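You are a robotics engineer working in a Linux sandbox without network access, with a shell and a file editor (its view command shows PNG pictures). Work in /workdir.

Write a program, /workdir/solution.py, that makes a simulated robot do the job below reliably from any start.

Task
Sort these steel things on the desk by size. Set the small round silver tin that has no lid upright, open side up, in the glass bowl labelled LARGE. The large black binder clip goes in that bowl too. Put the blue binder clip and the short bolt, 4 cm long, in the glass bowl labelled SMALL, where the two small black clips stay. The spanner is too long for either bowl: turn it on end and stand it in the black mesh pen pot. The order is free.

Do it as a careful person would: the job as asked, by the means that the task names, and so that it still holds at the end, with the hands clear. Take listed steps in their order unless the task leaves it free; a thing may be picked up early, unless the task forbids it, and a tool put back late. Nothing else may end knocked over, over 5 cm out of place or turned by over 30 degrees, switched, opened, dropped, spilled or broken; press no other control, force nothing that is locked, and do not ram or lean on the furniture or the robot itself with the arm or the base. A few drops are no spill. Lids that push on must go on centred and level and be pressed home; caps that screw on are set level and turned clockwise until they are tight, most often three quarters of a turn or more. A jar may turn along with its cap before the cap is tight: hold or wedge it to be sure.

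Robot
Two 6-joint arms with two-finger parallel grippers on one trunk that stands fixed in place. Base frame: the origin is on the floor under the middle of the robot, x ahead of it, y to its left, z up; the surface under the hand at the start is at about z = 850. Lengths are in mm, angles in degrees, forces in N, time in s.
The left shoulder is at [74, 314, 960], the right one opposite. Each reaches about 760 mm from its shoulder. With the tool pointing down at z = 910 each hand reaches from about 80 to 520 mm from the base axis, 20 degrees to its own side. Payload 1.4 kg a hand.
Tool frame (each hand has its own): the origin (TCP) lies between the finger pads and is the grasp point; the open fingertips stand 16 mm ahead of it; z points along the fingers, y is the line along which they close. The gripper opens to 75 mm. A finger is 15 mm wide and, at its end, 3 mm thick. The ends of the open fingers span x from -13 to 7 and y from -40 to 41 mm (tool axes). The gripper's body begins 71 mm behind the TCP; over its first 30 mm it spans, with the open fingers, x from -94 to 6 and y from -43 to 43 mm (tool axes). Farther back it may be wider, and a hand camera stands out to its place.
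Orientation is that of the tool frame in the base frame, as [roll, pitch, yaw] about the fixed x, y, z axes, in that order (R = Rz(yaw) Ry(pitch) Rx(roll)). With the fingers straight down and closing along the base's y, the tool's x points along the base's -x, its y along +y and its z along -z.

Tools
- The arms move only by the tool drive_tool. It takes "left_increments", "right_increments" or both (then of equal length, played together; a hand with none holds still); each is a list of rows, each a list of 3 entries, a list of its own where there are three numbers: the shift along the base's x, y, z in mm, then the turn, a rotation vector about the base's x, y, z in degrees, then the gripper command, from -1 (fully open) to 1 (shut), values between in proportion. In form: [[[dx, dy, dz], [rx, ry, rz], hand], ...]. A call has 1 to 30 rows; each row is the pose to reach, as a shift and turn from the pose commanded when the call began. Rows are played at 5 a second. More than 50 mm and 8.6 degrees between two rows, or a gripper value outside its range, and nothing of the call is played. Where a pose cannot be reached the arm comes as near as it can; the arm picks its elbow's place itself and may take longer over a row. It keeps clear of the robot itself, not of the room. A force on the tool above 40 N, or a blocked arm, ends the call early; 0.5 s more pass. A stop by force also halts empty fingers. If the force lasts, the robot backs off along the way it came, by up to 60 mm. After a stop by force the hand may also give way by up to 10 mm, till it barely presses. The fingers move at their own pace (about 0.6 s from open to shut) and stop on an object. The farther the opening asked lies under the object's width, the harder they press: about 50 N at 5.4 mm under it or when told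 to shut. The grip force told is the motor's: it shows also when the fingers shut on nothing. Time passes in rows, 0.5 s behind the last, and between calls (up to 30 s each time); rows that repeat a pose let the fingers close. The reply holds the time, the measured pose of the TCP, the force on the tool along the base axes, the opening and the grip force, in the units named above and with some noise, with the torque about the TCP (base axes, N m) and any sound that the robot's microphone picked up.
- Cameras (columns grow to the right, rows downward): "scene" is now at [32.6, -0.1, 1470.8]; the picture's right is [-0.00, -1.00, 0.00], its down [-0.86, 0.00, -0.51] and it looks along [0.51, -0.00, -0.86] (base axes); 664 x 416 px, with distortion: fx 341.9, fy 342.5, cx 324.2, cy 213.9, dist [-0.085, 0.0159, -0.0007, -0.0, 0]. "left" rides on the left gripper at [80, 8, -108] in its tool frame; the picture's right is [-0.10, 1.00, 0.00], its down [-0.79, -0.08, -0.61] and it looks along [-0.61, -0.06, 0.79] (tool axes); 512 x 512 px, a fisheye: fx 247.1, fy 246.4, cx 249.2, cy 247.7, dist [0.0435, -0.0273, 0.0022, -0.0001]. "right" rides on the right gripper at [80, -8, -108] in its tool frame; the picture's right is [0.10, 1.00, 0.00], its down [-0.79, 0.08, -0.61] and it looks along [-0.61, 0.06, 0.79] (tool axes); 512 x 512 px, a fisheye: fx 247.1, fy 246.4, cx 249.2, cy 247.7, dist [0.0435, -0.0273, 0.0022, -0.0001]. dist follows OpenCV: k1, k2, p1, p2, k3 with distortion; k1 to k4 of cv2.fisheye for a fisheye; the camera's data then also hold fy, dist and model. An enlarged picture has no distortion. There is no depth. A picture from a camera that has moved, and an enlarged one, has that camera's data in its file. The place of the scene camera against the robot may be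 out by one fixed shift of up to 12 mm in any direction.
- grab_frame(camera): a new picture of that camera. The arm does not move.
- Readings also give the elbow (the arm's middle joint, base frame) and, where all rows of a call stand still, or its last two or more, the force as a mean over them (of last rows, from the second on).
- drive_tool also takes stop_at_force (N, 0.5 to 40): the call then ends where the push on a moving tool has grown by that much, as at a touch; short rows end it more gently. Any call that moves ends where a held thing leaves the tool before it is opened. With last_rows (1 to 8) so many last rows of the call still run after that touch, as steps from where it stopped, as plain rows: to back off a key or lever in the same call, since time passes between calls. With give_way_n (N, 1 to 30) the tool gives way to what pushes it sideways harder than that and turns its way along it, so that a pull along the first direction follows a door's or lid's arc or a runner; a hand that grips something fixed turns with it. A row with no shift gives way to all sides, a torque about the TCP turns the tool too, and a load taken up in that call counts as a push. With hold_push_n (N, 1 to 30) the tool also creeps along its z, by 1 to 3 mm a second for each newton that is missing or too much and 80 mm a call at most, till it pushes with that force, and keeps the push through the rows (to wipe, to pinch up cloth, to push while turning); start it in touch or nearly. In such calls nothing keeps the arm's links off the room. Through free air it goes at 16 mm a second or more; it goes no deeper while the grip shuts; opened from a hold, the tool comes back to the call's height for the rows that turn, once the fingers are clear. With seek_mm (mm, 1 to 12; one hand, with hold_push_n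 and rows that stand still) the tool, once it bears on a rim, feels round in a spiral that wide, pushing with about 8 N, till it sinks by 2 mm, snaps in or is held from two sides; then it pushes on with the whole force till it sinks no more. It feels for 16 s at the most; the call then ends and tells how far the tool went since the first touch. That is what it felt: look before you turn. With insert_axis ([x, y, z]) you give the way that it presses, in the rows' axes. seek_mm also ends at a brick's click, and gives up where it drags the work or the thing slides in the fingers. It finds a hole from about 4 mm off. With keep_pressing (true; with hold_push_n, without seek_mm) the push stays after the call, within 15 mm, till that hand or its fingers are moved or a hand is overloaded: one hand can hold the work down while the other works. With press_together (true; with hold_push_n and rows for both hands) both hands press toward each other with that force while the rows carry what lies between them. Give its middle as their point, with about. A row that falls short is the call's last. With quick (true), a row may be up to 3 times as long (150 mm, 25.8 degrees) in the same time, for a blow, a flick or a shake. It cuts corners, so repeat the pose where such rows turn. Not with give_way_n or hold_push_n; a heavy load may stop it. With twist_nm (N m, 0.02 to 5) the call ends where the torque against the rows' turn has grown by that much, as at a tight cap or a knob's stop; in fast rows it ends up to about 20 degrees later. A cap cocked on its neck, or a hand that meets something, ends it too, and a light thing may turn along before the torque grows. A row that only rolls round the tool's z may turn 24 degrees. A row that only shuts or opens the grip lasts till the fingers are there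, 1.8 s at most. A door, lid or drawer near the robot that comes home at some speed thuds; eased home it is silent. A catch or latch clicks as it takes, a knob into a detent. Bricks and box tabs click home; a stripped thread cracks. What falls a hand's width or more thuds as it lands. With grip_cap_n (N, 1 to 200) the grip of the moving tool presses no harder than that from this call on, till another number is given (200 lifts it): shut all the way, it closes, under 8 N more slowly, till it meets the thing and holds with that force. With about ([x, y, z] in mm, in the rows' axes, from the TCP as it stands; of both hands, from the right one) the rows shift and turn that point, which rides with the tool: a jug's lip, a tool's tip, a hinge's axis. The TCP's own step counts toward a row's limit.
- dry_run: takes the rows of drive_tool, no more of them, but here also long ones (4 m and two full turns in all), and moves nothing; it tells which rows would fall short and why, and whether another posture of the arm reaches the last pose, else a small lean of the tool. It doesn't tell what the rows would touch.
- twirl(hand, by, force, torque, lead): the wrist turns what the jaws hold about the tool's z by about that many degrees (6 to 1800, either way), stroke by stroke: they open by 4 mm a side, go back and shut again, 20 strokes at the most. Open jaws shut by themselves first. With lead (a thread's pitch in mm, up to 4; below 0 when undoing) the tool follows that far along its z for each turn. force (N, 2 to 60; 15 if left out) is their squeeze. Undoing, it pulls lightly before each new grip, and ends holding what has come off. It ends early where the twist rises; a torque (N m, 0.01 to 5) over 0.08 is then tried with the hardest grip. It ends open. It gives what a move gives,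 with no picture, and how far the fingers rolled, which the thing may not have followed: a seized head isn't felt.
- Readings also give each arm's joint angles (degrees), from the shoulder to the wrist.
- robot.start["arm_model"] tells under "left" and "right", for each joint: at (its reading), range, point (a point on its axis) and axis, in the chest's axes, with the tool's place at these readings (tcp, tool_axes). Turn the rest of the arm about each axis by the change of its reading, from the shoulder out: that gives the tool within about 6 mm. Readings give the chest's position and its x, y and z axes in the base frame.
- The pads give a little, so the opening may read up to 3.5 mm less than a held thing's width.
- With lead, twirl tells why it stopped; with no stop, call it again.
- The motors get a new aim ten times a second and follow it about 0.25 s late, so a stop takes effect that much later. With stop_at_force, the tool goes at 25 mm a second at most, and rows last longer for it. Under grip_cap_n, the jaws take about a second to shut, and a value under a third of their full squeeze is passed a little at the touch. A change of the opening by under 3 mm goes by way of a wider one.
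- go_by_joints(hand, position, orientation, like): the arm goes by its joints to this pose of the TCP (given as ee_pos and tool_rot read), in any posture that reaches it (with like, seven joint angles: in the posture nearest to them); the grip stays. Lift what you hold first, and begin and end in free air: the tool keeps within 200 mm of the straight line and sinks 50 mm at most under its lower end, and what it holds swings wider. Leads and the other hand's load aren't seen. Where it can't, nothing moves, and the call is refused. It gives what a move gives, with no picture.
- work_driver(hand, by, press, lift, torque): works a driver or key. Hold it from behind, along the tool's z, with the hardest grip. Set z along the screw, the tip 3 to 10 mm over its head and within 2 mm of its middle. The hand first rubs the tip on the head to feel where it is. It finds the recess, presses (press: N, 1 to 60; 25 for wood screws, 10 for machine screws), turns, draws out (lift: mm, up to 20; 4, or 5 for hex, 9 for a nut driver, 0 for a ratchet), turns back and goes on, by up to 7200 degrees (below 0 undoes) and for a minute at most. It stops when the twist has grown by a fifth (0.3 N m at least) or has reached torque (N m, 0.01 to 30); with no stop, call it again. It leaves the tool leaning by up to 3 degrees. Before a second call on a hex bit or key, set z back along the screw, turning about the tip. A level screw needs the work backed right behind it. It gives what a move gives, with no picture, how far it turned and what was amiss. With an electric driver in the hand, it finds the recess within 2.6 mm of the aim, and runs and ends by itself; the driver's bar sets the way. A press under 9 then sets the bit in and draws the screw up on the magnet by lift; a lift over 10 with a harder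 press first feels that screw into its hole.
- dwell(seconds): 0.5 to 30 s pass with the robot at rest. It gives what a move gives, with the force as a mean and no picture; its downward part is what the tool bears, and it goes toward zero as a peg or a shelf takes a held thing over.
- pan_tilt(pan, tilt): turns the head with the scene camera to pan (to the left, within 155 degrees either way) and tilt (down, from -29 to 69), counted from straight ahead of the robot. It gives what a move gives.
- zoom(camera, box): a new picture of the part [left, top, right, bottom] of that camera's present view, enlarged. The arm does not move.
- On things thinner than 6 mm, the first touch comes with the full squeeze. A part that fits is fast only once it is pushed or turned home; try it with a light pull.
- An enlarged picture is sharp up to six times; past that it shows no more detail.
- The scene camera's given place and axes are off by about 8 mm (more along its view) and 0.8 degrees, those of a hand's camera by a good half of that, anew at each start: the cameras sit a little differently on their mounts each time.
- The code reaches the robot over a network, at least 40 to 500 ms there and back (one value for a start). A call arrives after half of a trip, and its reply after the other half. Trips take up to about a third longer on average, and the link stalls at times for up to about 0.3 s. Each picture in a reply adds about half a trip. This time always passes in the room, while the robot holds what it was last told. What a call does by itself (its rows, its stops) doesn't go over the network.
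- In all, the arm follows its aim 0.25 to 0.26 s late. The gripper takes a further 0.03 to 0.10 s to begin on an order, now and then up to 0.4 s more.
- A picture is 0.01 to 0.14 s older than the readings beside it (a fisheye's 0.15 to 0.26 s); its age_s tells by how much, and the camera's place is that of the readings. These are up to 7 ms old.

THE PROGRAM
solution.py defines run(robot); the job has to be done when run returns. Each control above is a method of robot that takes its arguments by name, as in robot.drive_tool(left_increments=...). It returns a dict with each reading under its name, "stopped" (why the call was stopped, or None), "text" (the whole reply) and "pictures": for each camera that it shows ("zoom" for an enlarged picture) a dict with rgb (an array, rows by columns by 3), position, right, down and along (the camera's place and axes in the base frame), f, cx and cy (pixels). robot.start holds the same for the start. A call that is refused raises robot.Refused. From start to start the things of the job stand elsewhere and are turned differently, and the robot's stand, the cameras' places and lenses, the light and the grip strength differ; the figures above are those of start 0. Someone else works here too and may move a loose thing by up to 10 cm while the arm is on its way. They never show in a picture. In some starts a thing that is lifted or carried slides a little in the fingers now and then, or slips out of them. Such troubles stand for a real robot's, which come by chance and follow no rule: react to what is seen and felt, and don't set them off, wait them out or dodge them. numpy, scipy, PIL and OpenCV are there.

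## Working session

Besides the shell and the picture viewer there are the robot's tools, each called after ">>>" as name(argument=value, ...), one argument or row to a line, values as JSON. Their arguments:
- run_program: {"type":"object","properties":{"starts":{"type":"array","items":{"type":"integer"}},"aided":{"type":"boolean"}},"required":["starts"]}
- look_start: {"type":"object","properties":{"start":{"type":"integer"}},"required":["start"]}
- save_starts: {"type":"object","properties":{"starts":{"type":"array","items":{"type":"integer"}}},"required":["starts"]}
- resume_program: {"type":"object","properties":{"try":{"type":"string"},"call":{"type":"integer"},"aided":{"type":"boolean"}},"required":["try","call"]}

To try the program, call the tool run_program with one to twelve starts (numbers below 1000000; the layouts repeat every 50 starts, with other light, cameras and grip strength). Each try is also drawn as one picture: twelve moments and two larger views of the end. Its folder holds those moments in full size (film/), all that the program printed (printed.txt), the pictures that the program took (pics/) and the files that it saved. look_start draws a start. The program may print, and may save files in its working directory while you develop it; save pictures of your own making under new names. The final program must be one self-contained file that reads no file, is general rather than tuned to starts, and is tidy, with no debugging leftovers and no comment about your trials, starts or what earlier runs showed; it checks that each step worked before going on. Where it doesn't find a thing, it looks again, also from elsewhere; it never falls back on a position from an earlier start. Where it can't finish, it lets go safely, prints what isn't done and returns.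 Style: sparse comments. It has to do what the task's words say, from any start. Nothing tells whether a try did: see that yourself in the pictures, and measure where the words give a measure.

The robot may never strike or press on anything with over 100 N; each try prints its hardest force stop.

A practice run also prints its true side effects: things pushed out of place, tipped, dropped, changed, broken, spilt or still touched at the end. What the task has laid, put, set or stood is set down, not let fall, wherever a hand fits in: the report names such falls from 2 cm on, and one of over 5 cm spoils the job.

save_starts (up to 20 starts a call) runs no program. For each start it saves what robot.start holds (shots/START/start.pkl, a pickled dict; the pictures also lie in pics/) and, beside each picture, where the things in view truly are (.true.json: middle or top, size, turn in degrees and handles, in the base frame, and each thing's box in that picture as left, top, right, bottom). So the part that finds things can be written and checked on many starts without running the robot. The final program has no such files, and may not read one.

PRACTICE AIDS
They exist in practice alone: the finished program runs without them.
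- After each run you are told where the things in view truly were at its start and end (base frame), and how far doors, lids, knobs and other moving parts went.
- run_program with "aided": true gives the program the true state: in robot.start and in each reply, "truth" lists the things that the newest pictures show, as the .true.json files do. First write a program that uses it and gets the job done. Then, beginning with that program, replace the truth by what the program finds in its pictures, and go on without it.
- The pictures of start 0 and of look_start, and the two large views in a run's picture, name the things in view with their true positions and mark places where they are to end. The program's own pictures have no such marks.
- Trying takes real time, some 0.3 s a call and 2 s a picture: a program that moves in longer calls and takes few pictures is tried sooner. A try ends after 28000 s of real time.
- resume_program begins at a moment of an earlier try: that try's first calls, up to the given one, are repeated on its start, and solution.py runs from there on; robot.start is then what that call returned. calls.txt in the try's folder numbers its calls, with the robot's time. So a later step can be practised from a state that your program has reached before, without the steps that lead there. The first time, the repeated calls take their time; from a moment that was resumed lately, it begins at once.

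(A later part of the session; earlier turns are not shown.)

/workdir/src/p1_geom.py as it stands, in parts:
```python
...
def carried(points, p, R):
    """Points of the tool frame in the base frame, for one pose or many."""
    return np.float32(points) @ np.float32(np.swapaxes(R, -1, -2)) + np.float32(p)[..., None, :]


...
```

>>> run_program(
  starts=[1],
  aided=true,
)

```text
start 1: the program ran to its end; ended at 836 s after 481 calls; force stops 1, the hardest at 40 N; side effects: none; picture: runs/007_start1/film.png
truly, at the start (base frame, mm): silver disc tin middle [507.0, 287.0, 859.0], turned -125.0 degrees; LARGE bowl top [549.0, 126.0, 856.0], turned 74.0 degrees; large binder clip middle [454.0, 84.0, 857.0], turned 56.0 degrees; glass bowl middle [549.0, 126.0, 878.0], turned 74.0 degrees; blue binder clip middle [459.0, -289.0, 854.0], turned 103.0 degrees; glass bowl middle [540.0, -270.0, 878.0], turned 1.0 degrees; small bolt middle [507.0, -129.0, 856.0], turned 110.0 degrees; spanner middle [382.0, 20.0, 854.0], turned -110.0 degrees; pen pot middle [570.0, -10.0, 899.0], turned -80.0 degrees; blue binder clip lever middle [443.0, -293.0, 855.0], turned to -0.0 degrees (shut 0.0, open 160.0); blue binder clip lever middle [443.0, -293.0, 852.0], turned to -0.0 degrees (shut 0.0, open 160.0); blue binder clip jaw middle [459.0, -289.0, 856.0], turned to -0.0 degrees (shut 0.0, open 38.0); small binder clip jaw middle [553.0, -250.0, 867.0], turned to -0.0 degrees (shut 0.0, open 38.0); pick-up magnet middle [640.0, 420.0, 872.0], turned -90.0 degrees; foam screen wiper middle [680.0, -470.0, 865.0]; kitchen scale tare button middle [664.0, 495.0, 869.0], slid to -0.0 (shut 0.0, open 2.0)
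truly, at the end (base frame, mm): silver disc tin middle [553.0, 116.0, 865.0], turned -95.0 degrees; LARGE bowl top [549.0, 126.0, 856.0], turned 74.0 degrees; large binder clip middle [454.0, 84.0, 857.0], turned 56.0 degrees; glass bowl middle [549.0, 126.0, 878.0], turned 74.0 degrees; glass bowl middle [540.0, -269.0, 878.0], turned 3.0 degrees; small bolt middle [531.0, -267.0, 860.0], turned 101.0 degrees; spanner middle [588.0, -18.0, 927.0], turned -28.0 degrees; pen pot middle [571.0, -10.0, 899.0], turned -80.0 degrees; large binder clip jaw middle [453.0, 84.0, 860.0], turned to -0.0 degrees (shut 0.0, open 38.0); large binder clip lever middle [430.0, 99.0, 857.0], turned to -0.0 degrees (shut 0.0, open 160.0); large binder clip lever middle [430.0, 99.0, 852.0], turned to -0.0 degrees (shut 0.0, open 160.0); small binder clip jaw middle [553.0, -249.0, 867.0], turned to -0.0 degrees (shut 0.0, open 38.0); plywood base board middle [819.0, 5.0, 856.0], turned -85.0 degrees; blue binder clip jaw middle [547.0, -293.0, 864.0], turned to -0.0 degrees (shut 0.0, open 38.0); usb stick middle [650.0, -550.0, 854.0], turned -65.0 degrees; tied cable bundle middle [807.0, -232.0, 861.0], turned -90.0 degrees
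truly, parts that move: blue binder clip lever turns from 0 (shut) to 160 (open) degrees: -0 at the start, -0 to -0 on the way, -0 at the end; blue binder clip lever turns from 0 (shut) to 160 (open) degrees: -0 at the start, -0 to -0 on the way, -0 at the end; blue binder clip jaw turns from 0 (shut) to 38 (open) degrees: -0 at the start, -0 to -0 on the way, -0 at the end; small binder clip jaw turns from 0 (shut) to 38 (open) degrees: -0 at the start, -0 to -0 on the way, -0 at the end; kitchen scale tare button slides from 0 (shut) to 2 (open) mm: -0 at the start, -0 to -0 on the way, -0 at the end; large binder clip jaw turns from 0 (shut) to 38 (open) degrees: -0 at the start, -0 to -0 on the way, -0 at the end; small binder clip jaw turns from 0 (shut) to 38 (open) degrees: -0 at the start, -0 to -0 on the way, -0 at the end; small binder clip jaw turns from 0 (shut) to 38 (open) degrees: -0 at the start, -0 to -0 on the way, -0 at the end
Trying again: the left arm stopped: stopped in row 5 (left hand): the force on the tool passed its limit at 40 N (the readings are from after the stop); the commanded pose is now the measured one.
Trying again: a bowl has been moved.
Trying again: a bowl has been moved.
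Trying again: a bowl has been moved.
Trying again: a bowl has been moved.
Trying again: a bowl has been moved.
Trying again: a pot has been moved.
Trying again: the fingers met something over the blue clip.
Trying again: the fingers met something over the blue clip.
Trying again: the fingers met something over the blue clip.
Trying again: the fingers met something over the blue clip.
Not done: the blue clip.
Not done: the large clip.
```

```bash
cd /workdir; grep -v -e refit -e '   lower' runs/007_start1/dev.txt | cut -c1-220 | sed 's/np.float32//g; s/np.float64//g' | head -150
```

```text
#23  search tin [([491.0, 294.0], 0.61)]
#23  search large clip [([441.0, 92.0], 0.83)]
#23  search blue clip [([632.0, -517.0], 0.47), ([450.0, -280.0], 0.59)]
#23  search spanner [([372.0, 28.0], 0.61)]
#23  search bolt [([494.0, -119.0], 0.46)]
#23  survey {'left': [537.0, 135.0], 'right': [533.0, -261.0], 'pot': [557.0, -1.0]} {'tin': ([491.0, 294.0], 0, 0.65), 'large clip': ([440.0, 92.0], 146, 0.83), 'blue clip': ([450.0, -280.0], -164, 0.65), 'spanner': ([3
#26    look left 0.86 [-4.  18.1 11.5] [0.3 2.  0.3]
#29    look left 0.82 [-2.   1.1  0.4] [-0.4 -0.7 -0.2]
#33    look left 0.85 [-5.8  0.7 -7. ] [ 0.1 -0.2  0. ]
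#38    look left 0.82 [-0.4 -2.4  2.8] [-0.1 -0.1 -0.2]
#43    look left 0.89 [ 2.1 -3.6  1.8] [ 0.1 -0.   0.1]
#43    tips [[2.6, 3.1], [3.8, 2.5]]
#49    look left 0.81 [-1.7 -0.5  0.1] [ 0.1 -0.   0.1]
#49    rim left [-1.3 -1.6] 1.0 0.77
#49    inspect left {'dark': (0.0), 'blue': (0.0)}
#55    look right 0.85 [-8.2 12.7  6.4] [ 1.2 -1.6 -1.4]
#58    look right 0.87 [-2.6  2.6 -1.3] [0.3 0.2 0.5]
#63    look right 0.76 [-0.2 -0.2  1.9] [-0.2 -0.6 -0.2]
#68    look right 0.86 [0.8 1.9 0.7] [0.3 0.1 0.2]
#73    look right 0.87 [ 3.5 -2.9  1.4] [0.1 0.3 0.2]
#73    tips [[0.6, 4.8], [-0.1, 3.9]]
#78    look right 0.78 [-1.3 -4.1  0.3] [0.4 0.  0. ]
#78    rim right [-0.4  0.4] 1.0 0.7
#78    inspect right {'dark': (403.5), 'blue': (0.0)}
#78  pick tin left c1 ypr(-90 24 0) o68 -> c5 ypr(-90 24 0) o46 gap9 [  1.8  25.   25.    0.  -10.5]
#85    look left 0.68 [-3.5 -0.9 -1.7] [-0.7 -0.3  0.3]
#85    seen [1.5 1.5] 0.0 0.5 1.0
#94    down 0.0 [ 0.4 -0.1  0. ]
#95    width 39.1
#100    look left 0.8 [-7.3  5.3 -1.9] [-0.3 -1.4  0.2]
#100    rim left [-0.6 -1.6] 0.74 0.76
#101 !! Trying again: the left arm stopped: stopped in row 5 (left hand): the force on the tool passed its limit at 40 N (the readings are from after the stop); the commanded pose is now the measured one.
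#114  search tin []
#114  search large clip [([441.0, 92.0], 0.82)]
#114  search blue clip [([631.0, -517.0], 0.47), ([450.0, -280.0], 0.59)]
#114  search spanner [([371.0, 27.0], 0.61)]
#114  search bolt [([494.0, -119.0], 0.47)]
#114  survey {'left': [537.0, 135.0], 'right': [533.0, -261.0], 'pot': [557.0, -1.0]} {'large clip': ([440.0, 92.0], 146, 0.83), 'blue clip': ([450.0, -280.0], -164, 0.66), 'spanner': ([372.0, 26.0], -110, 0.65), 'bolt':
#117    look left 0.65 [2.8 2.3 0.3] [-0.4  0.5  0.2]
#117    rim left [-0.4 -0.5] 0.88 0.8
#131    set c6 ypr(-60 24 0) o46 gap9 [ 1.8 25.  25.   5.2 -9.1] 0.8 [-0.2 -0.2  0.8] [-0.4 -0.   0. ] 39.1
#143    look left 0.77 [-0.8 -1.6  0.2] [ 0.3 -0.1 -0. ]
#143    rim left [-0.8 -1.4] 1.0 0.74
#143    in bowl tin [  5.  -11.    6.5] 0.75
#143    inspect left {'dark': (0.0), 'blue': (0.0), 'tin': 0.7531695576883161}
#143  pick large clip left c4 ypr(-34 32 0) o60 -> c33 ypr(60 32 0) o38 gap7 [14.7  1.5  1.   9.9 24. ]
#149    look left 0.7 [-3.6  3.  -3.7] [-0.7 -0.4 -0.5]
#149    seen [ 1.  -1.5] 1.3 0.82 1.0
#149 !! Trying again: a bowl has been moved.
#162  search tin []
#162  search large clip [([441.0, 92.0], 0.82)]
#162  search blue clip [([632.0, -517.0], 0.47), ([450.0, -280.0], 0.59)]
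#162  search spanner [([372.0, 28.0], 0.61)]
#162  search bolt [([494.0, -119.0], 0.46)]
#162  survey {'left': [537.0, 135.0], 'right': [533.0, -261.0], 'pot': [557.0, -1.0]} {'large clip': ([440.0, 92.0], 146, 0.83), 'blue clip': ([450.0, -280.0], -164, 0.66), 'spanner': ([372.0, 27.0], -110, 0.65), 'bolt':
#162  pick large clip left c4 ypr(-34 32 0) o60 -> c27 ypr(60 32 0) o38 gap7 [14.7  3.5  1.   9.9 24. ]
#167    look left 0.76 [-1.3  2.3 -4.2] [-0.3 -1.  -0.2]
#167    seen [0. 1.] -0.2 0.8 1.0
#167 !! Trying again: a bowl has been moved.
#180  search tin []
#180  search large clip [([441.0, 92.0], 0.83)]
#180  search blue clip [([632.0, -517.0], 0.47), ([450.0, -280.0], 0.59)]
#180  search spanner [([372.0, 28.0], 0.61)]
#180  search bolt [([494.0, -119.0], 0.46)]
#180  survey {'left': [537.0, 135.0], 'right': [533.0, -261.0], 'pot': [557.0, -1.0]} {'large clip': ([440.0, 92.0], 146, 0.83), 'blue clip': ([450.0, -280.0], -164, 0.65), 'spanner': ([372.0, 27.0], -110, 0.65), 'bolt':
#180  pick large clip left c4 ypr(-34 32 0) o60 -> c27 ypr(60 32 0) o38 gap7 [14.7  3.5  1.   9.9 24. ]
#185    look left 0.77 [ 1.   0.3 -0.7] [ 0.4 -0.   0.1]
#185    seen [0.  1.5] 0.6 0.79 1.0
#185 !! Trying again: a bowl has been moved.
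#198  search tin []
#198  search large clip [([441.0, 92.0], 0.82)]
#198  search blue clip [([632.0, -517.0], 0.47), ([450.0, -280.0], 0.59)]
#198  search spanner [([372.0, 28.0], 0.61)]
#198  search bolt [([494.0, -119.0], 0.46)]
#198  survey {'left': [537.0, 135.0], 'right': [533.0, -261.0], 'pot': [557.0, -1.0]} {'large clip': ([440.0, 92.0], 146, 0.83), 'blue clip': ([450.0, -280.0], -164, 0.65), 'spanner': ([372.0, 27.0], -110, 0.65), 'bolt':
#198  pick large clip left c4 ypr(-34 32 0) o60 -> c27 ypr(60 32 0) o38 gap7 [14.7  3.5  1.   9.9 24. ]
#203    look left 0.76 [ 0.3 -0.3 -1.3] [ 0.4 -0.2  0.2]
#203    seen [0.  1.5] 0.6 0.79 1.0
#203 !! Trying again: a bowl has been moved.
#216  search tin []
#216  search large clip [([441.0, 92.0], 0.83)]
#216  search blue clip [([632.0, -517.0], 0.47), ([450.0, -280.0], 0.6)]
#216  search spanner [([372.0, 28.0], 0.61)]
#216  search bolt [([494.0, -119.0], 0.46)]
#216  survey {'left': [537.0, 135.0], 'right': [533.0, -261.0], 'pot': [557.0, -1.0]} {'large clip': ([440.0, 92.0], 146, 0.83), 'blue clip': ([450.0, -280.0], -164, 0.66), 'spanner': ([372.0, 27.0], -110, 0.65), 'bolt':
#216  pick large clip left c4 ypr(-34 32 0) o60 -> c27 ypr(60 32 0) o38 gap7 [14.7  3.5  1.   9.9 24. ]
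#221    look left 0.76 [-0.7  1.1 -1.9] [-0.1 -0.5 -0.2]
#221    seen [0.  1.5] 0.7 0.8 1.0
#221 !! Trying again: a bowl has been moved.
#234  search tin []
#234  search large clip [([441.0, 92.0], 0.83)]
#234  search blue clip [([631.0, -517.0], 0.47), ([450.0, -280.0], 0.59)]
#234  search spanner [([372.0, 28.0], 0.61)]
#234  search bolt [([494.0, -119.0], 0.46)]
#234  survey {'left': [537.0, 135.0], 'right': [533.0, -261.0], 'pot': [557.0, -1.0]} {'large clip': ([440.0, 92.0], 146, 0.83), 'blue clip': ([450.0, -280.0], -164, 0.66), 'spanner': ([372.0, 27.0], -110, 0.65), 'bolt':
#234  pick blue clip right c4 ypr(16 40 0) o47 -> c37 ypr(-80 42 0) o25 gap10 [  9.5   3.6   1.6   0.  -26. ]
#239    look right 0.89 [ 0.4 -0.4  0.1] [ 0.2 -0.  -0. ]
#239    seen [0.5 0.5] -2.5 0.65 1.0
#239    near bolt 0.43 1.0
#250    down -0.2 [ 0.1 -0.2 -0.2]
#251    width 18.6
#256    look right 0.7 [ 1.9 -1.7  2.3] [ 0.8  0.1 -0.6]
#256    rim right [-0.2  0.2] 0.8 0.93
#262    set c37 ypr(-80 42 0) o25 gap10 [  9.5   3.6   1.6   0.  -26. ] 10.8 [ 0.6 -0.4 10.8] [ 0.  -0.1 -0.1] 18.6
#275    look right 0.77 [ 0.5 -1.   0.5] [ 0.1 -0.   0.1]
#275    rim right [-0.2  0.3] 1.0 0.69
#275    inspect right {'dark': (343.0), 'blue': (196.5)}
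#275  pick bolt right c3 ypr(113 24 0) o35 -> c34 ypr(80 32 10) o13 gap4 [  2.6   5.5   5.5 -24.    9.9]
#281    look right 0.86 [-1.6 -0.5  0.3] [ 0.2 -0.2 -0.5]
#281    seen [ 3.5 -4. ] -1.5 0.48 1.0
#281 !! Trying again: a pot has been moved.
#295  search tin []
#295  search large clip [([441.0, 92.0], 0.83)]
#295  search blue clip [([632.0, -517.0], 0.47)]
#295  search spanner [([372.0, 28.0], 0.61)]
#295  search bolt [([494.0, -119.0], 0.47)]
#295  survey {'left': [537.0, 135.0], 'right': [533.0, -261.0], 'pot': [557.0, -1.0]} {'large clip': ([440.0, 92.0], 146, 0.83), 'blue clip': ([632.0, -518.0], -50, 0.49), 'spanner': ([372.0, 27.0], -110, 0.65), 'bolt': 
#295  pick blue clip right c7 ypr(-50 40 0) o32 -> c45 ypr(-0 12 0) o25 gap7 [ 20.7   7.7   2.  -26.    0. ]
#300    look right 0.61 [7.  4.7 1.8] [-2.7  4.1 -0.9]
#300    seen [-1.5 -1. ] -1.0 0.45 1.0
#307    down 13.2 [ 2.  -0.1 13.2]
#307 !! Trying again: the fingers met something over the blue clip.
#321  search tin []
#321  search large clip [([441.0, 92.0], 0.83)]
#321  search blue clip [([632.0, -517.0], 0.47)]
#321  search spanner [([372.0, 28.0], 0.61)]
#321  search bolt [([494.0, -119.0], 0.47)]
#321  survey {'left': [537.0, 135.0], 'right': [533.0, -261.0], 'pot': [557.0, -1.0]} {'large clip': ([440.0, 92.0], 146, 0.83), 'blue clip': ([632.0, -518.0], -57, 0.49), 'spanner': ([372.0, 27.0], -110, 0.65), 'bolt': 
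#321  pick blue clip right c10 ypr(-57 40 5) o32 -> c45 ypr(-0 12 0) o25 gap8 [ 20.5   7.2   2.  -26.    0. ]
#326    look right 0.58 [5.6 5.8 0.2] [-2.6  4.3  0.7]
#326    seen [2. 4.] 3.4 0.48 1.0
#333    down 10.1 [ 0.4  0.1 10.1]
#333 !! Trying again: the fingers met something over the blue clip.
#347  search tin []
#347  search large clip [([441.0, 92.0], 0.83)]
#347  search blue clip [([631.0, -517.0], 0.47)]
#347  search spanner [([372.0, 28.0], 0.61)]
#347  search bolt [([494.0, -119.0], 0.47)]
#347  survey {'left': [537.0, 135.0], 'right': [533.0, -261.0], 'pot': [557.0, -1.0]} {'large clip': ([440.0, 92.0], 146, 0.83), 'blue clip': ([632.0, -518.0], -50, 0.49), 'spanner': ([372.0, 27.0], -110, 0.65), 'bolt': 
#347  pick blue clip right c7 ypr(-50 40 0) o32 -> c45 ypr(-0 12 0) o25 gap7 [ 20.7   7.7   2.  -26.    0. ]
#352    look right 0.6 [12.7  6.3 -0.4] [-3.8  7.3 -1.2]
#352    seen [-3.  1.] -1.0 0.42 1.0
#356    down 12.8 [ 0.7  0.1 12.8]
#356 !! Trying again: the fingers met something over the blue clip.
#370  search tin []
#370  search large clip [([441.0, 92.0], 0.83)]
#370  search blue clip [([631.0, -517.0], 0.47)]
#370  search spanner [([371.0, 27.0], 0.61)]
#370  search bolt [([494.0, -119.0], 0.47)]
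#370  survey {'left': [537.0, 135.0], 'right': [533.0, -261.0], 'pot': [557.0, -1.0]} {'large clip': ([440.0, 92.0], 146, 0.83), 'blue clip': ([632.0, -518.0], -50, 0.49), 'spanner': ([372.0, 27.0], -110, 0.65), 'bolt': 
```

View /workdir/runs/007_start1/film.png

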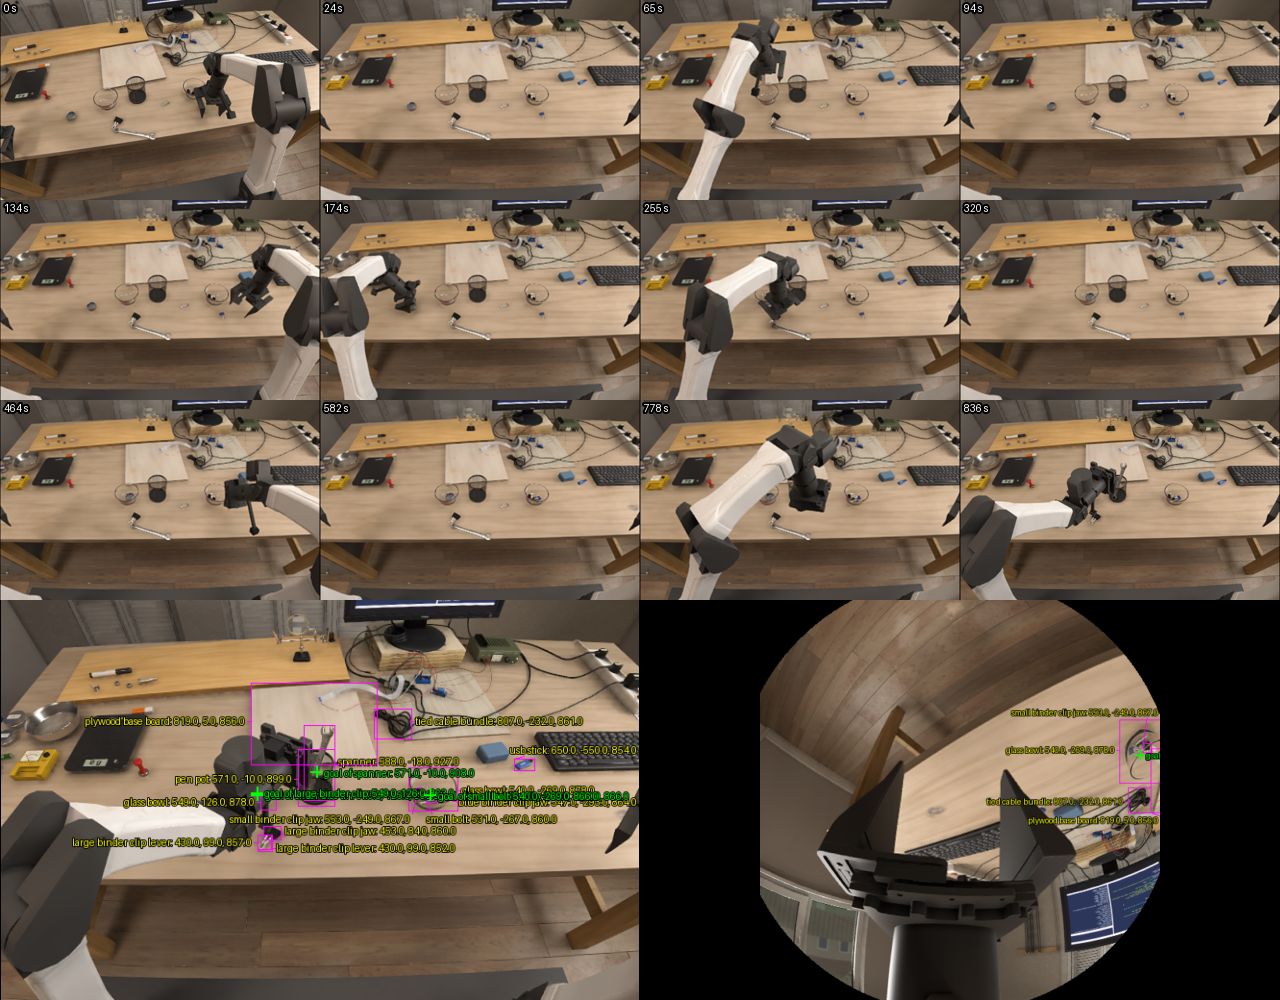

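```bash
cd /workdir; wc -l src/*.py; cat src/p1_geom.py
```

```text
  331 src/p1_geom.py
  370 src/p2_vision.py
  102 src/p3_desk.py
  303 src/p4_arm.py
  181 src/p5_plan.py
  219 src/p6_job.py
 1506 total
"""Sorts the steel things on the desk into the two glass bowls and the pen pot.

The scene camera maps the desk. Each arm is calibrated against that map with its hand camera,
grasps and set-downs are planned over a height map, and every step is checked by sight or touch.
Lengths are in mm and angles in degrees.
"""
import copy
import functools
import itertools

import cv2
import numpy as np
from scipy.ndimage import distance_transform_edt, gaussian_filter1d, map_coordinates
from scipy.optimize import least_squares
from scipy.spatial.transform import Rotation

DESK = 850.0
UP = np.array([0.0, 0.0, 1.0])
DOWNWARD = np.diag([-1.0, 1.0, -1.0])
JOINTS = [0, 1, 3, 4, 5, 6]
STROKE = 75.0
FAR = 25.0


class Setback(Exception):
    """A step did not work out; the job goes on from a new look at the desk."""


# ---------------------------------------------------------------- geometry

def unit(v):
    v = np.asarray(v, float)
    return v / (np.linalg.norm(v, axis=-1, keepdims=True) + 1e-12)


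def turn(vector):
    return Rotation.from_rotvec(np.asarray(vector, float), degrees=True).as_matrix()


def turn_between(to, start):
    return Rotation.from_matrix(to @ np.swapaxes(start, -1, -2)).as_rotvec(degrees=True)


def attitude(yaw, pitch=0.0, roll=0.0):
    """Tool axes with the fingers leaning by pitch toward the heading yaw and by roll to its left."""
    angles = np.stack(np.broadcast_arrays(yaw, roll, -np.asarray(pitch, float)), -1)
    return Rotation.from_euler("ZXY", angles, degrees=True).as_matrix() @ DOWNWARD


def carried(points, p, R):
    """Points of the tool frame in the base frame, for one pose or many."""
    return np.float32(points) @ np.float32(np.swapaxes(R, -1, -2)) + np.float32(p)[..., None, :]


def combinations(*values):
    return np.array(list(itertools.product(*values)), float).T


def circle(centre, radius, count=24):
    angle = np.arange(count) * 2 * np.pi / count
    return np.asarray(centre, float) + radius * np.stack([np.cos(angle), np.sin(angle), 0 * angle], 1)


def drum(x, y, radius, bottom, top):
    return np.vstack([circle([x, y, bottom], radius), circle([x, y, top], radius)])


def block(xs, ys, zs):
    return combinations(xs, ys, zs).T


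def along(start, end, spacing):
    count = int(np.linalg.norm(np.subtract(end, start)) / spacing) + 2
    return np.linspace(start, end, count)


def blur(image, sigma):
    return cv2.GaussianBlur(image, (0, 0), sigma)


def grow(mask, radius):
    size = 2 * int(round(radius)) + 1
    return cv2.dilate(mask.astype(np.uint8), cv2.getStructuringElement(cv2.MORPH_ELLIPSE, (size, size))) > 0


def fill_hull(image, pixels, value):
    hull = cv2.convexHull(np.round(np.clip(pixels, -3000, 5000) * 16).astype(np.int32))
    cv2.fillConvexPoly(image, hull, value, shift=4)


def cast(points, eye, height=DESK):
    """Where the rays from eye through the points meet a level plane."""
    drop = np.maximum(eye[2] - points[..., 2:], 0.08 * (eye[2] - height))
    return eye + (points - eye) * (eye[2] - height) / drop


class Grid:
    """A level raster whose columns run along x and rows along y."""

    def __init__(self, low, high, step):
        self.low, self.step = np.array(low[:2], float), step
        self.shape = tuple(np.round((np.array(high[:2]) - self.low)[::-1] / step).astype(int) + 1)

    @classmethod
    def around(cls, centre, reach, step):
        reach = np.ceil(reach / step) * step
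        return cls(np.subtract(centre[:2], reach), np.add(centre[:2], reach), step)

    def points(self, height=DESK):
        rows, columns = np.indices(self.shape, np.float32)
        return np.dstack([self.low[0] + columns * self.step, self.low[1] + rows * self.step, 0 * rows + height])

    def cells(self, points):
        return (points[..., :2] - self.low) / self.step

    def place(self, cell):
        return np.append(self.low + np.asarray(cell) * self.step, DESK)

    def cover(self, hulls):
        mask = np.zeros(self.shape, np.uint8)
        for points in hulls:
            fill_hull(mask, self.cells(points), 1)
        return mask > 0

    def read(self, image, points):
        cells = np.rint(self.cells(points)).astype(np.int32)
        return image[np.clip(cells[..., 1], 0, self.shape[0] - 1), np.clip(cells[..., 0], 0, self.shape[1] - 1)]


class Chain:
    """The nominal kinematics of one arm, for many postures at once."""

    def __init__(self, model, chest):
        self.start = np.array(model["at"])[JOINTS]
        self.limits = np.array(model["range"])[JOINTS]
        self.pivots = np.array(model["point"])[JOINTS] + chest
        self.axes = unit(np.array(model["axis"])[JOINTS])
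        self.tcp = np.array(model["tcp"]) + chest
        self.tool = Rotation.from_matrix(np.array(model["tool_axes"]).T).as_matrix()

    def forward(self, q):
        q = np.atleast_2d(q)
        rotation, shift = np.tile(np.eye(3), (len(q), 1, 1)), np.zeros((len(q), 3))
        pivots, axes = [], []
        for joint in range(6):
            pivots.append(rotation @ self.pivots[joint] + shift)
            axes.append(rotation @ self.axes[joint])
            rotation = rotation @ turn((q[:, joint] - self.start[joint])[:, None] * self.axes[joint])
            shift = pivots[-1] - rotation @ self.pivots[joint]
        return rotation @ self.tcp + shift, rotation @ self.tool, np.stack(pivots, 1), np.stack(axes, 1)

    def seed(self, p, R):
        radial = unit((p + R @ WRIST - self.pivots[0]) * [1, 1, 0])
        lean = np.degrees(np.arctan2((R[:, :, 2] * radial).sum(1), -R[:, 2, 2]))
        q = np.tile([0.0, 30.0, 75.0, 75.0, 90.0, 0.0], (len(p), 1))
        q[:, 0] = np.degrees(np.arctan2(radial[:, 1], radial[:, 0])) * self.axes[0, 2]
        q[:, 3] -= lean
        for joint, axis in ((4, 2), (5, 0)):
            _, now, _, axes = self.forward(q)
            have, want = now[:, :, axis], R[:, :, axis]
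            q[:, joint] += np.degrees(np.arctan2((np.cross(have, want) * axes[:, joint]).sum(1), (have * want).sum(1)))
        return q

    def inverse(self, p, R, seed=None, limits=None, weight=4.0):
        """Joint angles for the poses, and how far each falls short, with a degree counted as weight mm."""
        p, R = np.reshape(p, (-1, 3)), np.reshape(R, (-1, 3, 3))
        count = max(len(p), len(R))
        p, R = np.broadcast_to(p, (count, 3)), np.broadcast_to(R, (count, 3, 3))
        low, high = (self.limits if limits is None else limits).T
        q = np.clip(self.seed(p, R) if seed is None else np.broadcast_to(seed, (count, 6)), low, high)
        for _ in range(14):
            at, tool, pivots, axes = self.forward(q)
            error = np.hstack([p - at, weight * turn_between(R, tool)])
            if np.abs(error).max() < 0.01:
                break
            slope = np.concatenate([np.radians(np.cross(axes, at[:, None] - pivots)), weight * axes], 2)
            for _ in range(2):
                step = np.linalg.solve(slope @ slope.transpose(0, 2, 1) + 0.02 * np.eye(6), slope @ error[..., None])[..., 0]
                slope[((q <= low) & (step < 0)) | ((q >= high) & (step > 0))] = 0
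            q = np.clip(q + step * np.minimum(1, 25 / (np.abs(step).max(1, keepdims=True) + 1e-9)), low, high)
        return q, np.linalg.norm(error, axis=1)


# ---------------------------------------------------------------- shapes

WRIST = np.array([-44.0, 0.0, -166.5])
FINGERTIP = np.array([6.7, 0.0, 15.0])


def finger_section(depth, opening, side):
    """The corners of one finger's cross section, at a depth behind its tip."""
    back = np.interp(depth, [0, 53, 76], [-4, -58, -94])
    thick = np.interp(depth, [0, 25, 70], [3, 7, 27])
    rib = max(back, -18)
    outline = [(7, 0), (7, thick), (rib, thick if rib > back else 3 + 0.12 * depth), (back, 3 + 0.12 * depth), (back, 0)]
    return np.array([(x, side * (opening / 2 + y), 16 - depth) for x, y in outline])


def hand_hulls(opening):
    fingers = [np.vstack([finger_section(depth, opening, side) for depth in span])
               for side in (-1, 1) for span in ((0, 25), (25, 53), (53, 80))]
    return fingers + [block((-94, 7), (-opening / 2 - 28, opening / 2 + 28), (-62, -76)),
                      block((-94, 7), (-44, 44), (-66, -92)), drum(-44, 0, 30, -90, -140)]


@functools.lru_cache(maxsize=64)
def hand_points(opening):
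    """Points on the outside of the gripper, its camera and the wrist, in the tool frame."""
    points = []
    for side, depth in itertools.product((-1, 1), (0, 4, 9, 15, 21, 27, 33, 39, 45, 51, 58, 66, 76)):
        corners = finger_section(depth, opening, side)
        points += [along(a, b, 9)[:-1] for a, b in zip(corners[:-1], corners[1:])] + [corners[-1:]]
    points.append(block(np.linspace(-94, 7, 7), np.linspace(-44, 44, 6), (-66, -92)))
    points += [circle([-44, 0, z], 34, 10) for z in (-110, -135, -160, -185)]
    points.append(block(np.linspace(-5, 70, 8), (-9, 9), (-109, -121)))
    points.append(block((69, 85, 101), (-20, 0, 20), (-97, -113, -129)))
    return np.unique(np.vstack(points).round(1), axis=0).astype(np.float32)


class Shape:
    """A thing as convex parts, in a frame on the desk whose y is the line it is gripped along."""

    def __init__(self, colour, parts, width, flank, grips, wires=(), faces=(), holes=()):
        self.colour, self.parts, self.width, self.flank, self.grips = colour, parts, width, flank, grips
        self.wires, self.faces, self.holes = wires, faces, holes
        self.height = max(part[:, 2].max() for part in parts)
        corners = [along(a, b, 5) for part in parts if len(part) == 8 for a, b in itertools.combinations(part, 2)]
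        body = np.vstack(corners + parts)
        points = np.vstack([body] + [along(a, b, 4) for wire in wires for a, b in zip(wire[:-1], wire[1:])])
        kept = np.unique(np.round(points / 4), axis=0, return_index=True)[1]
        self.points, self.solid = points[kept], kept < len(body)
        self.reach = np.linalg.norm(points[:, :2], axis=1).max()


def binder_clip(colour, scale):
    body = np.vstack([block([-10.5], (-16, 16), (0, 14)), block([11.5], (-16, 16), (3.5, 9))])
    half = np.array([(11, 5.5), (28, 2.6), (38, 6.8), (43, 4.8), (45, 0)])
    loop = np.vstack([half, half[-2::-1] * [1, -1]])
    wires = [np.column_stack([loop, np.interp(loop[:, 0], (11, 45), heights)]) for heights in ((8, 7), (4, 1))]
    return Shape(colour, [body * scale], 32 * scale, 13 * scale, [-3 * scale, 3.5 * scale], [wire * scale for wire in wires])


def rod(start, end, radius, height):
    return drum(0, 0, radius, start, end)[:, [2, 0, 1]] + [0, 0, height]


SHAPES = {
    "tin": Shape("steel", [drum(0, 0, 20, 0, 19)], 40, 19, [0], faces=[circle([0, 0, 19], 19.3)]),
    "large clip": binder_clip("dark", 1.0),
    "blue clip": binder_clip("blue", 0.6),
    "bolt": Shape("steel", [rod(-21, -15.5, 6.4, 6)] + [rod(x, x + 12, 3.6, 5) for x in (-15.5, -3.5, 8.5)], 7.2, 8, [0, 5]),
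    "spanner": Shape("steel", [drum(-76.5, 0, 10.3, 0, 9), block((-68, 36), (-6.3, 6.3), (2, 6.5)),
                               np.vstack([block([36], (-6.4, 6.4), (2, 6.5)), block([61], (-8.6, 8.6), (2, 6.5))]),
                               drum(73, 0, 14.3, 1, 7)], 12.6, 7, [-48, -40, 36, 44],
                     holes=[drum(-76.5, 0, 6, 5, 9), block((67, 90), (-6, 6), (1, 7))]),
}

# rim: radius, height above the desk, and the width of the dark line it draws
RIMS = {"bowl": (51.05, 54.5, 3.0), "pot": (38.5, 94.5, 4.5)}
# radius against height of the surface that is met from above
PROFILES = {"bowl": ([0, 22, 30, 37, 43, 47, 49, 49.5, 53], [6, 6, 7.5, 12, 20, 31, 43, 56, 56]),
            "wall": ([0, 40, 43, 47, 49, 49.5, 53], [-1, -1, 20, 31, 43, 56, 56]),
            "pot": ([0, 35, 35.5, 41], [3, 3, 98, 98]),
            "tin": ([0, 20], [19, 19])}


def gap_table(radii, heights):
    """Signed distance to a round thing over height and radius, in steps of half a millimetre."""
    solid = np.arange(0, 130, 0.5)[:, None] < np.interp(np.arange(0, 85, 0.5), radii, heights, right=-1)
    return np.float32(distance_transform_edt(~solid) - distance_transform_edt(solid)) / 2


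GAPS = {kind: gap_table(*profile) for kind, profile in PROFILES.items()}


class Thing:
    def __init__(self, kind, at, yaw=0.0, score=0.0):
        self.kind, self.at, self.yaw, self.score, self.seen = kind, np.array(at, float), yaw, score, 0.0
        if kind in PROFILES:
            self.reach, self.height = (values[-1] for values in PROFILES[kind])
        else:
            self.reach, self.height = SHAPES[kind].reach, SHAPES[kind].height

    def placed(self, points):
        return points @ turn(self.yaw * UP).T + self.at

    def hulls(self):
        if self.kind in RIMS:
            return [np.vstack([circle(self.at, min(self.reach, 45)), circle(self.at + self.height * UP, self.reach)])]
        shape = SHAPES[self.kind]
        return [self.placed(part) for part in (*shape.parts, *shape.wires)]

    def gap(self, points):
        """How far the points are from the thing and from the space under it."""
        local = (points - self.at) @ turn(self.yaw * UP)
        if self.kind in GAPS:
            table = GAPS[self.kind]
            row, column = 2 * local[:, 2] + 0.5, 2 * np.hypot(local[:, 0], local[:, 1]) + 0.5
            return table[np.clip(row, 0, len(table) - 1).astype(int), np.minimum(column, table.shape[1] - 1).astype(int)]
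        shape, gap = SHAPES[self.kind], np.inf
        for part in (*shape.parts, *shape.wires):
            outside = np.maximum(part.min(0) - 50 * UP - local, local - part.max(0))
            gap = np.minimum(gap, np.linalg.norm(np.maximum(outside, 0), axis=1) + np.minimum(outside.max(1), 0))
        return gap


class Heap:
    """Things of unknown shape: the cells that they cover, and a height that they stay under."""

    def __init__(self, grid, mask, height):
        self.grid, self.height = grid, height
        self.reach = max(grid.shape) * grid.step / 2
        self.at = grid.place(np.array(grid.shape[::-1]) / 2)
        outside, inside = (cv2.distanceTransform(np.uint8(m), cv2.DIST_L2, 5) for m in (~mask, mask))
        self.distance = (np.minimum(outside, 1e3) - inside) * grid.step

    def gap(self, points):
        beside, above = self.grid.read(self.distance, points), points[:, 2] - DESK - self.height
        return np.hypot(np.maximum(beside, 0), np.maximum(above, 0)) + np.minimum(np.maximum(beside, above), 0)


def clearance(points, obstacles):
    """The least gap between each set of points and the obstacles, up to FAR."""
    flat = points.reshape(-1, 3)
    gaps = np.full(len(flat), FAR, np.float32)
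    for obstacle in obstacles:
        near = np.flatnonzero(flat[:, 2] < obstacle.at[2] + obstacle.height + FAR)
        for axis in (0, 1):
            near = near[np.abs(flat[near, axis] - obstacle.at[axis]) < obstacle.reach + FAR]
        gaps[near] = np.minimum(gaps[near], obstacle.gap(flat[near]))
    return gaps.reshape(points.shape[:-1]).min(-1)
```

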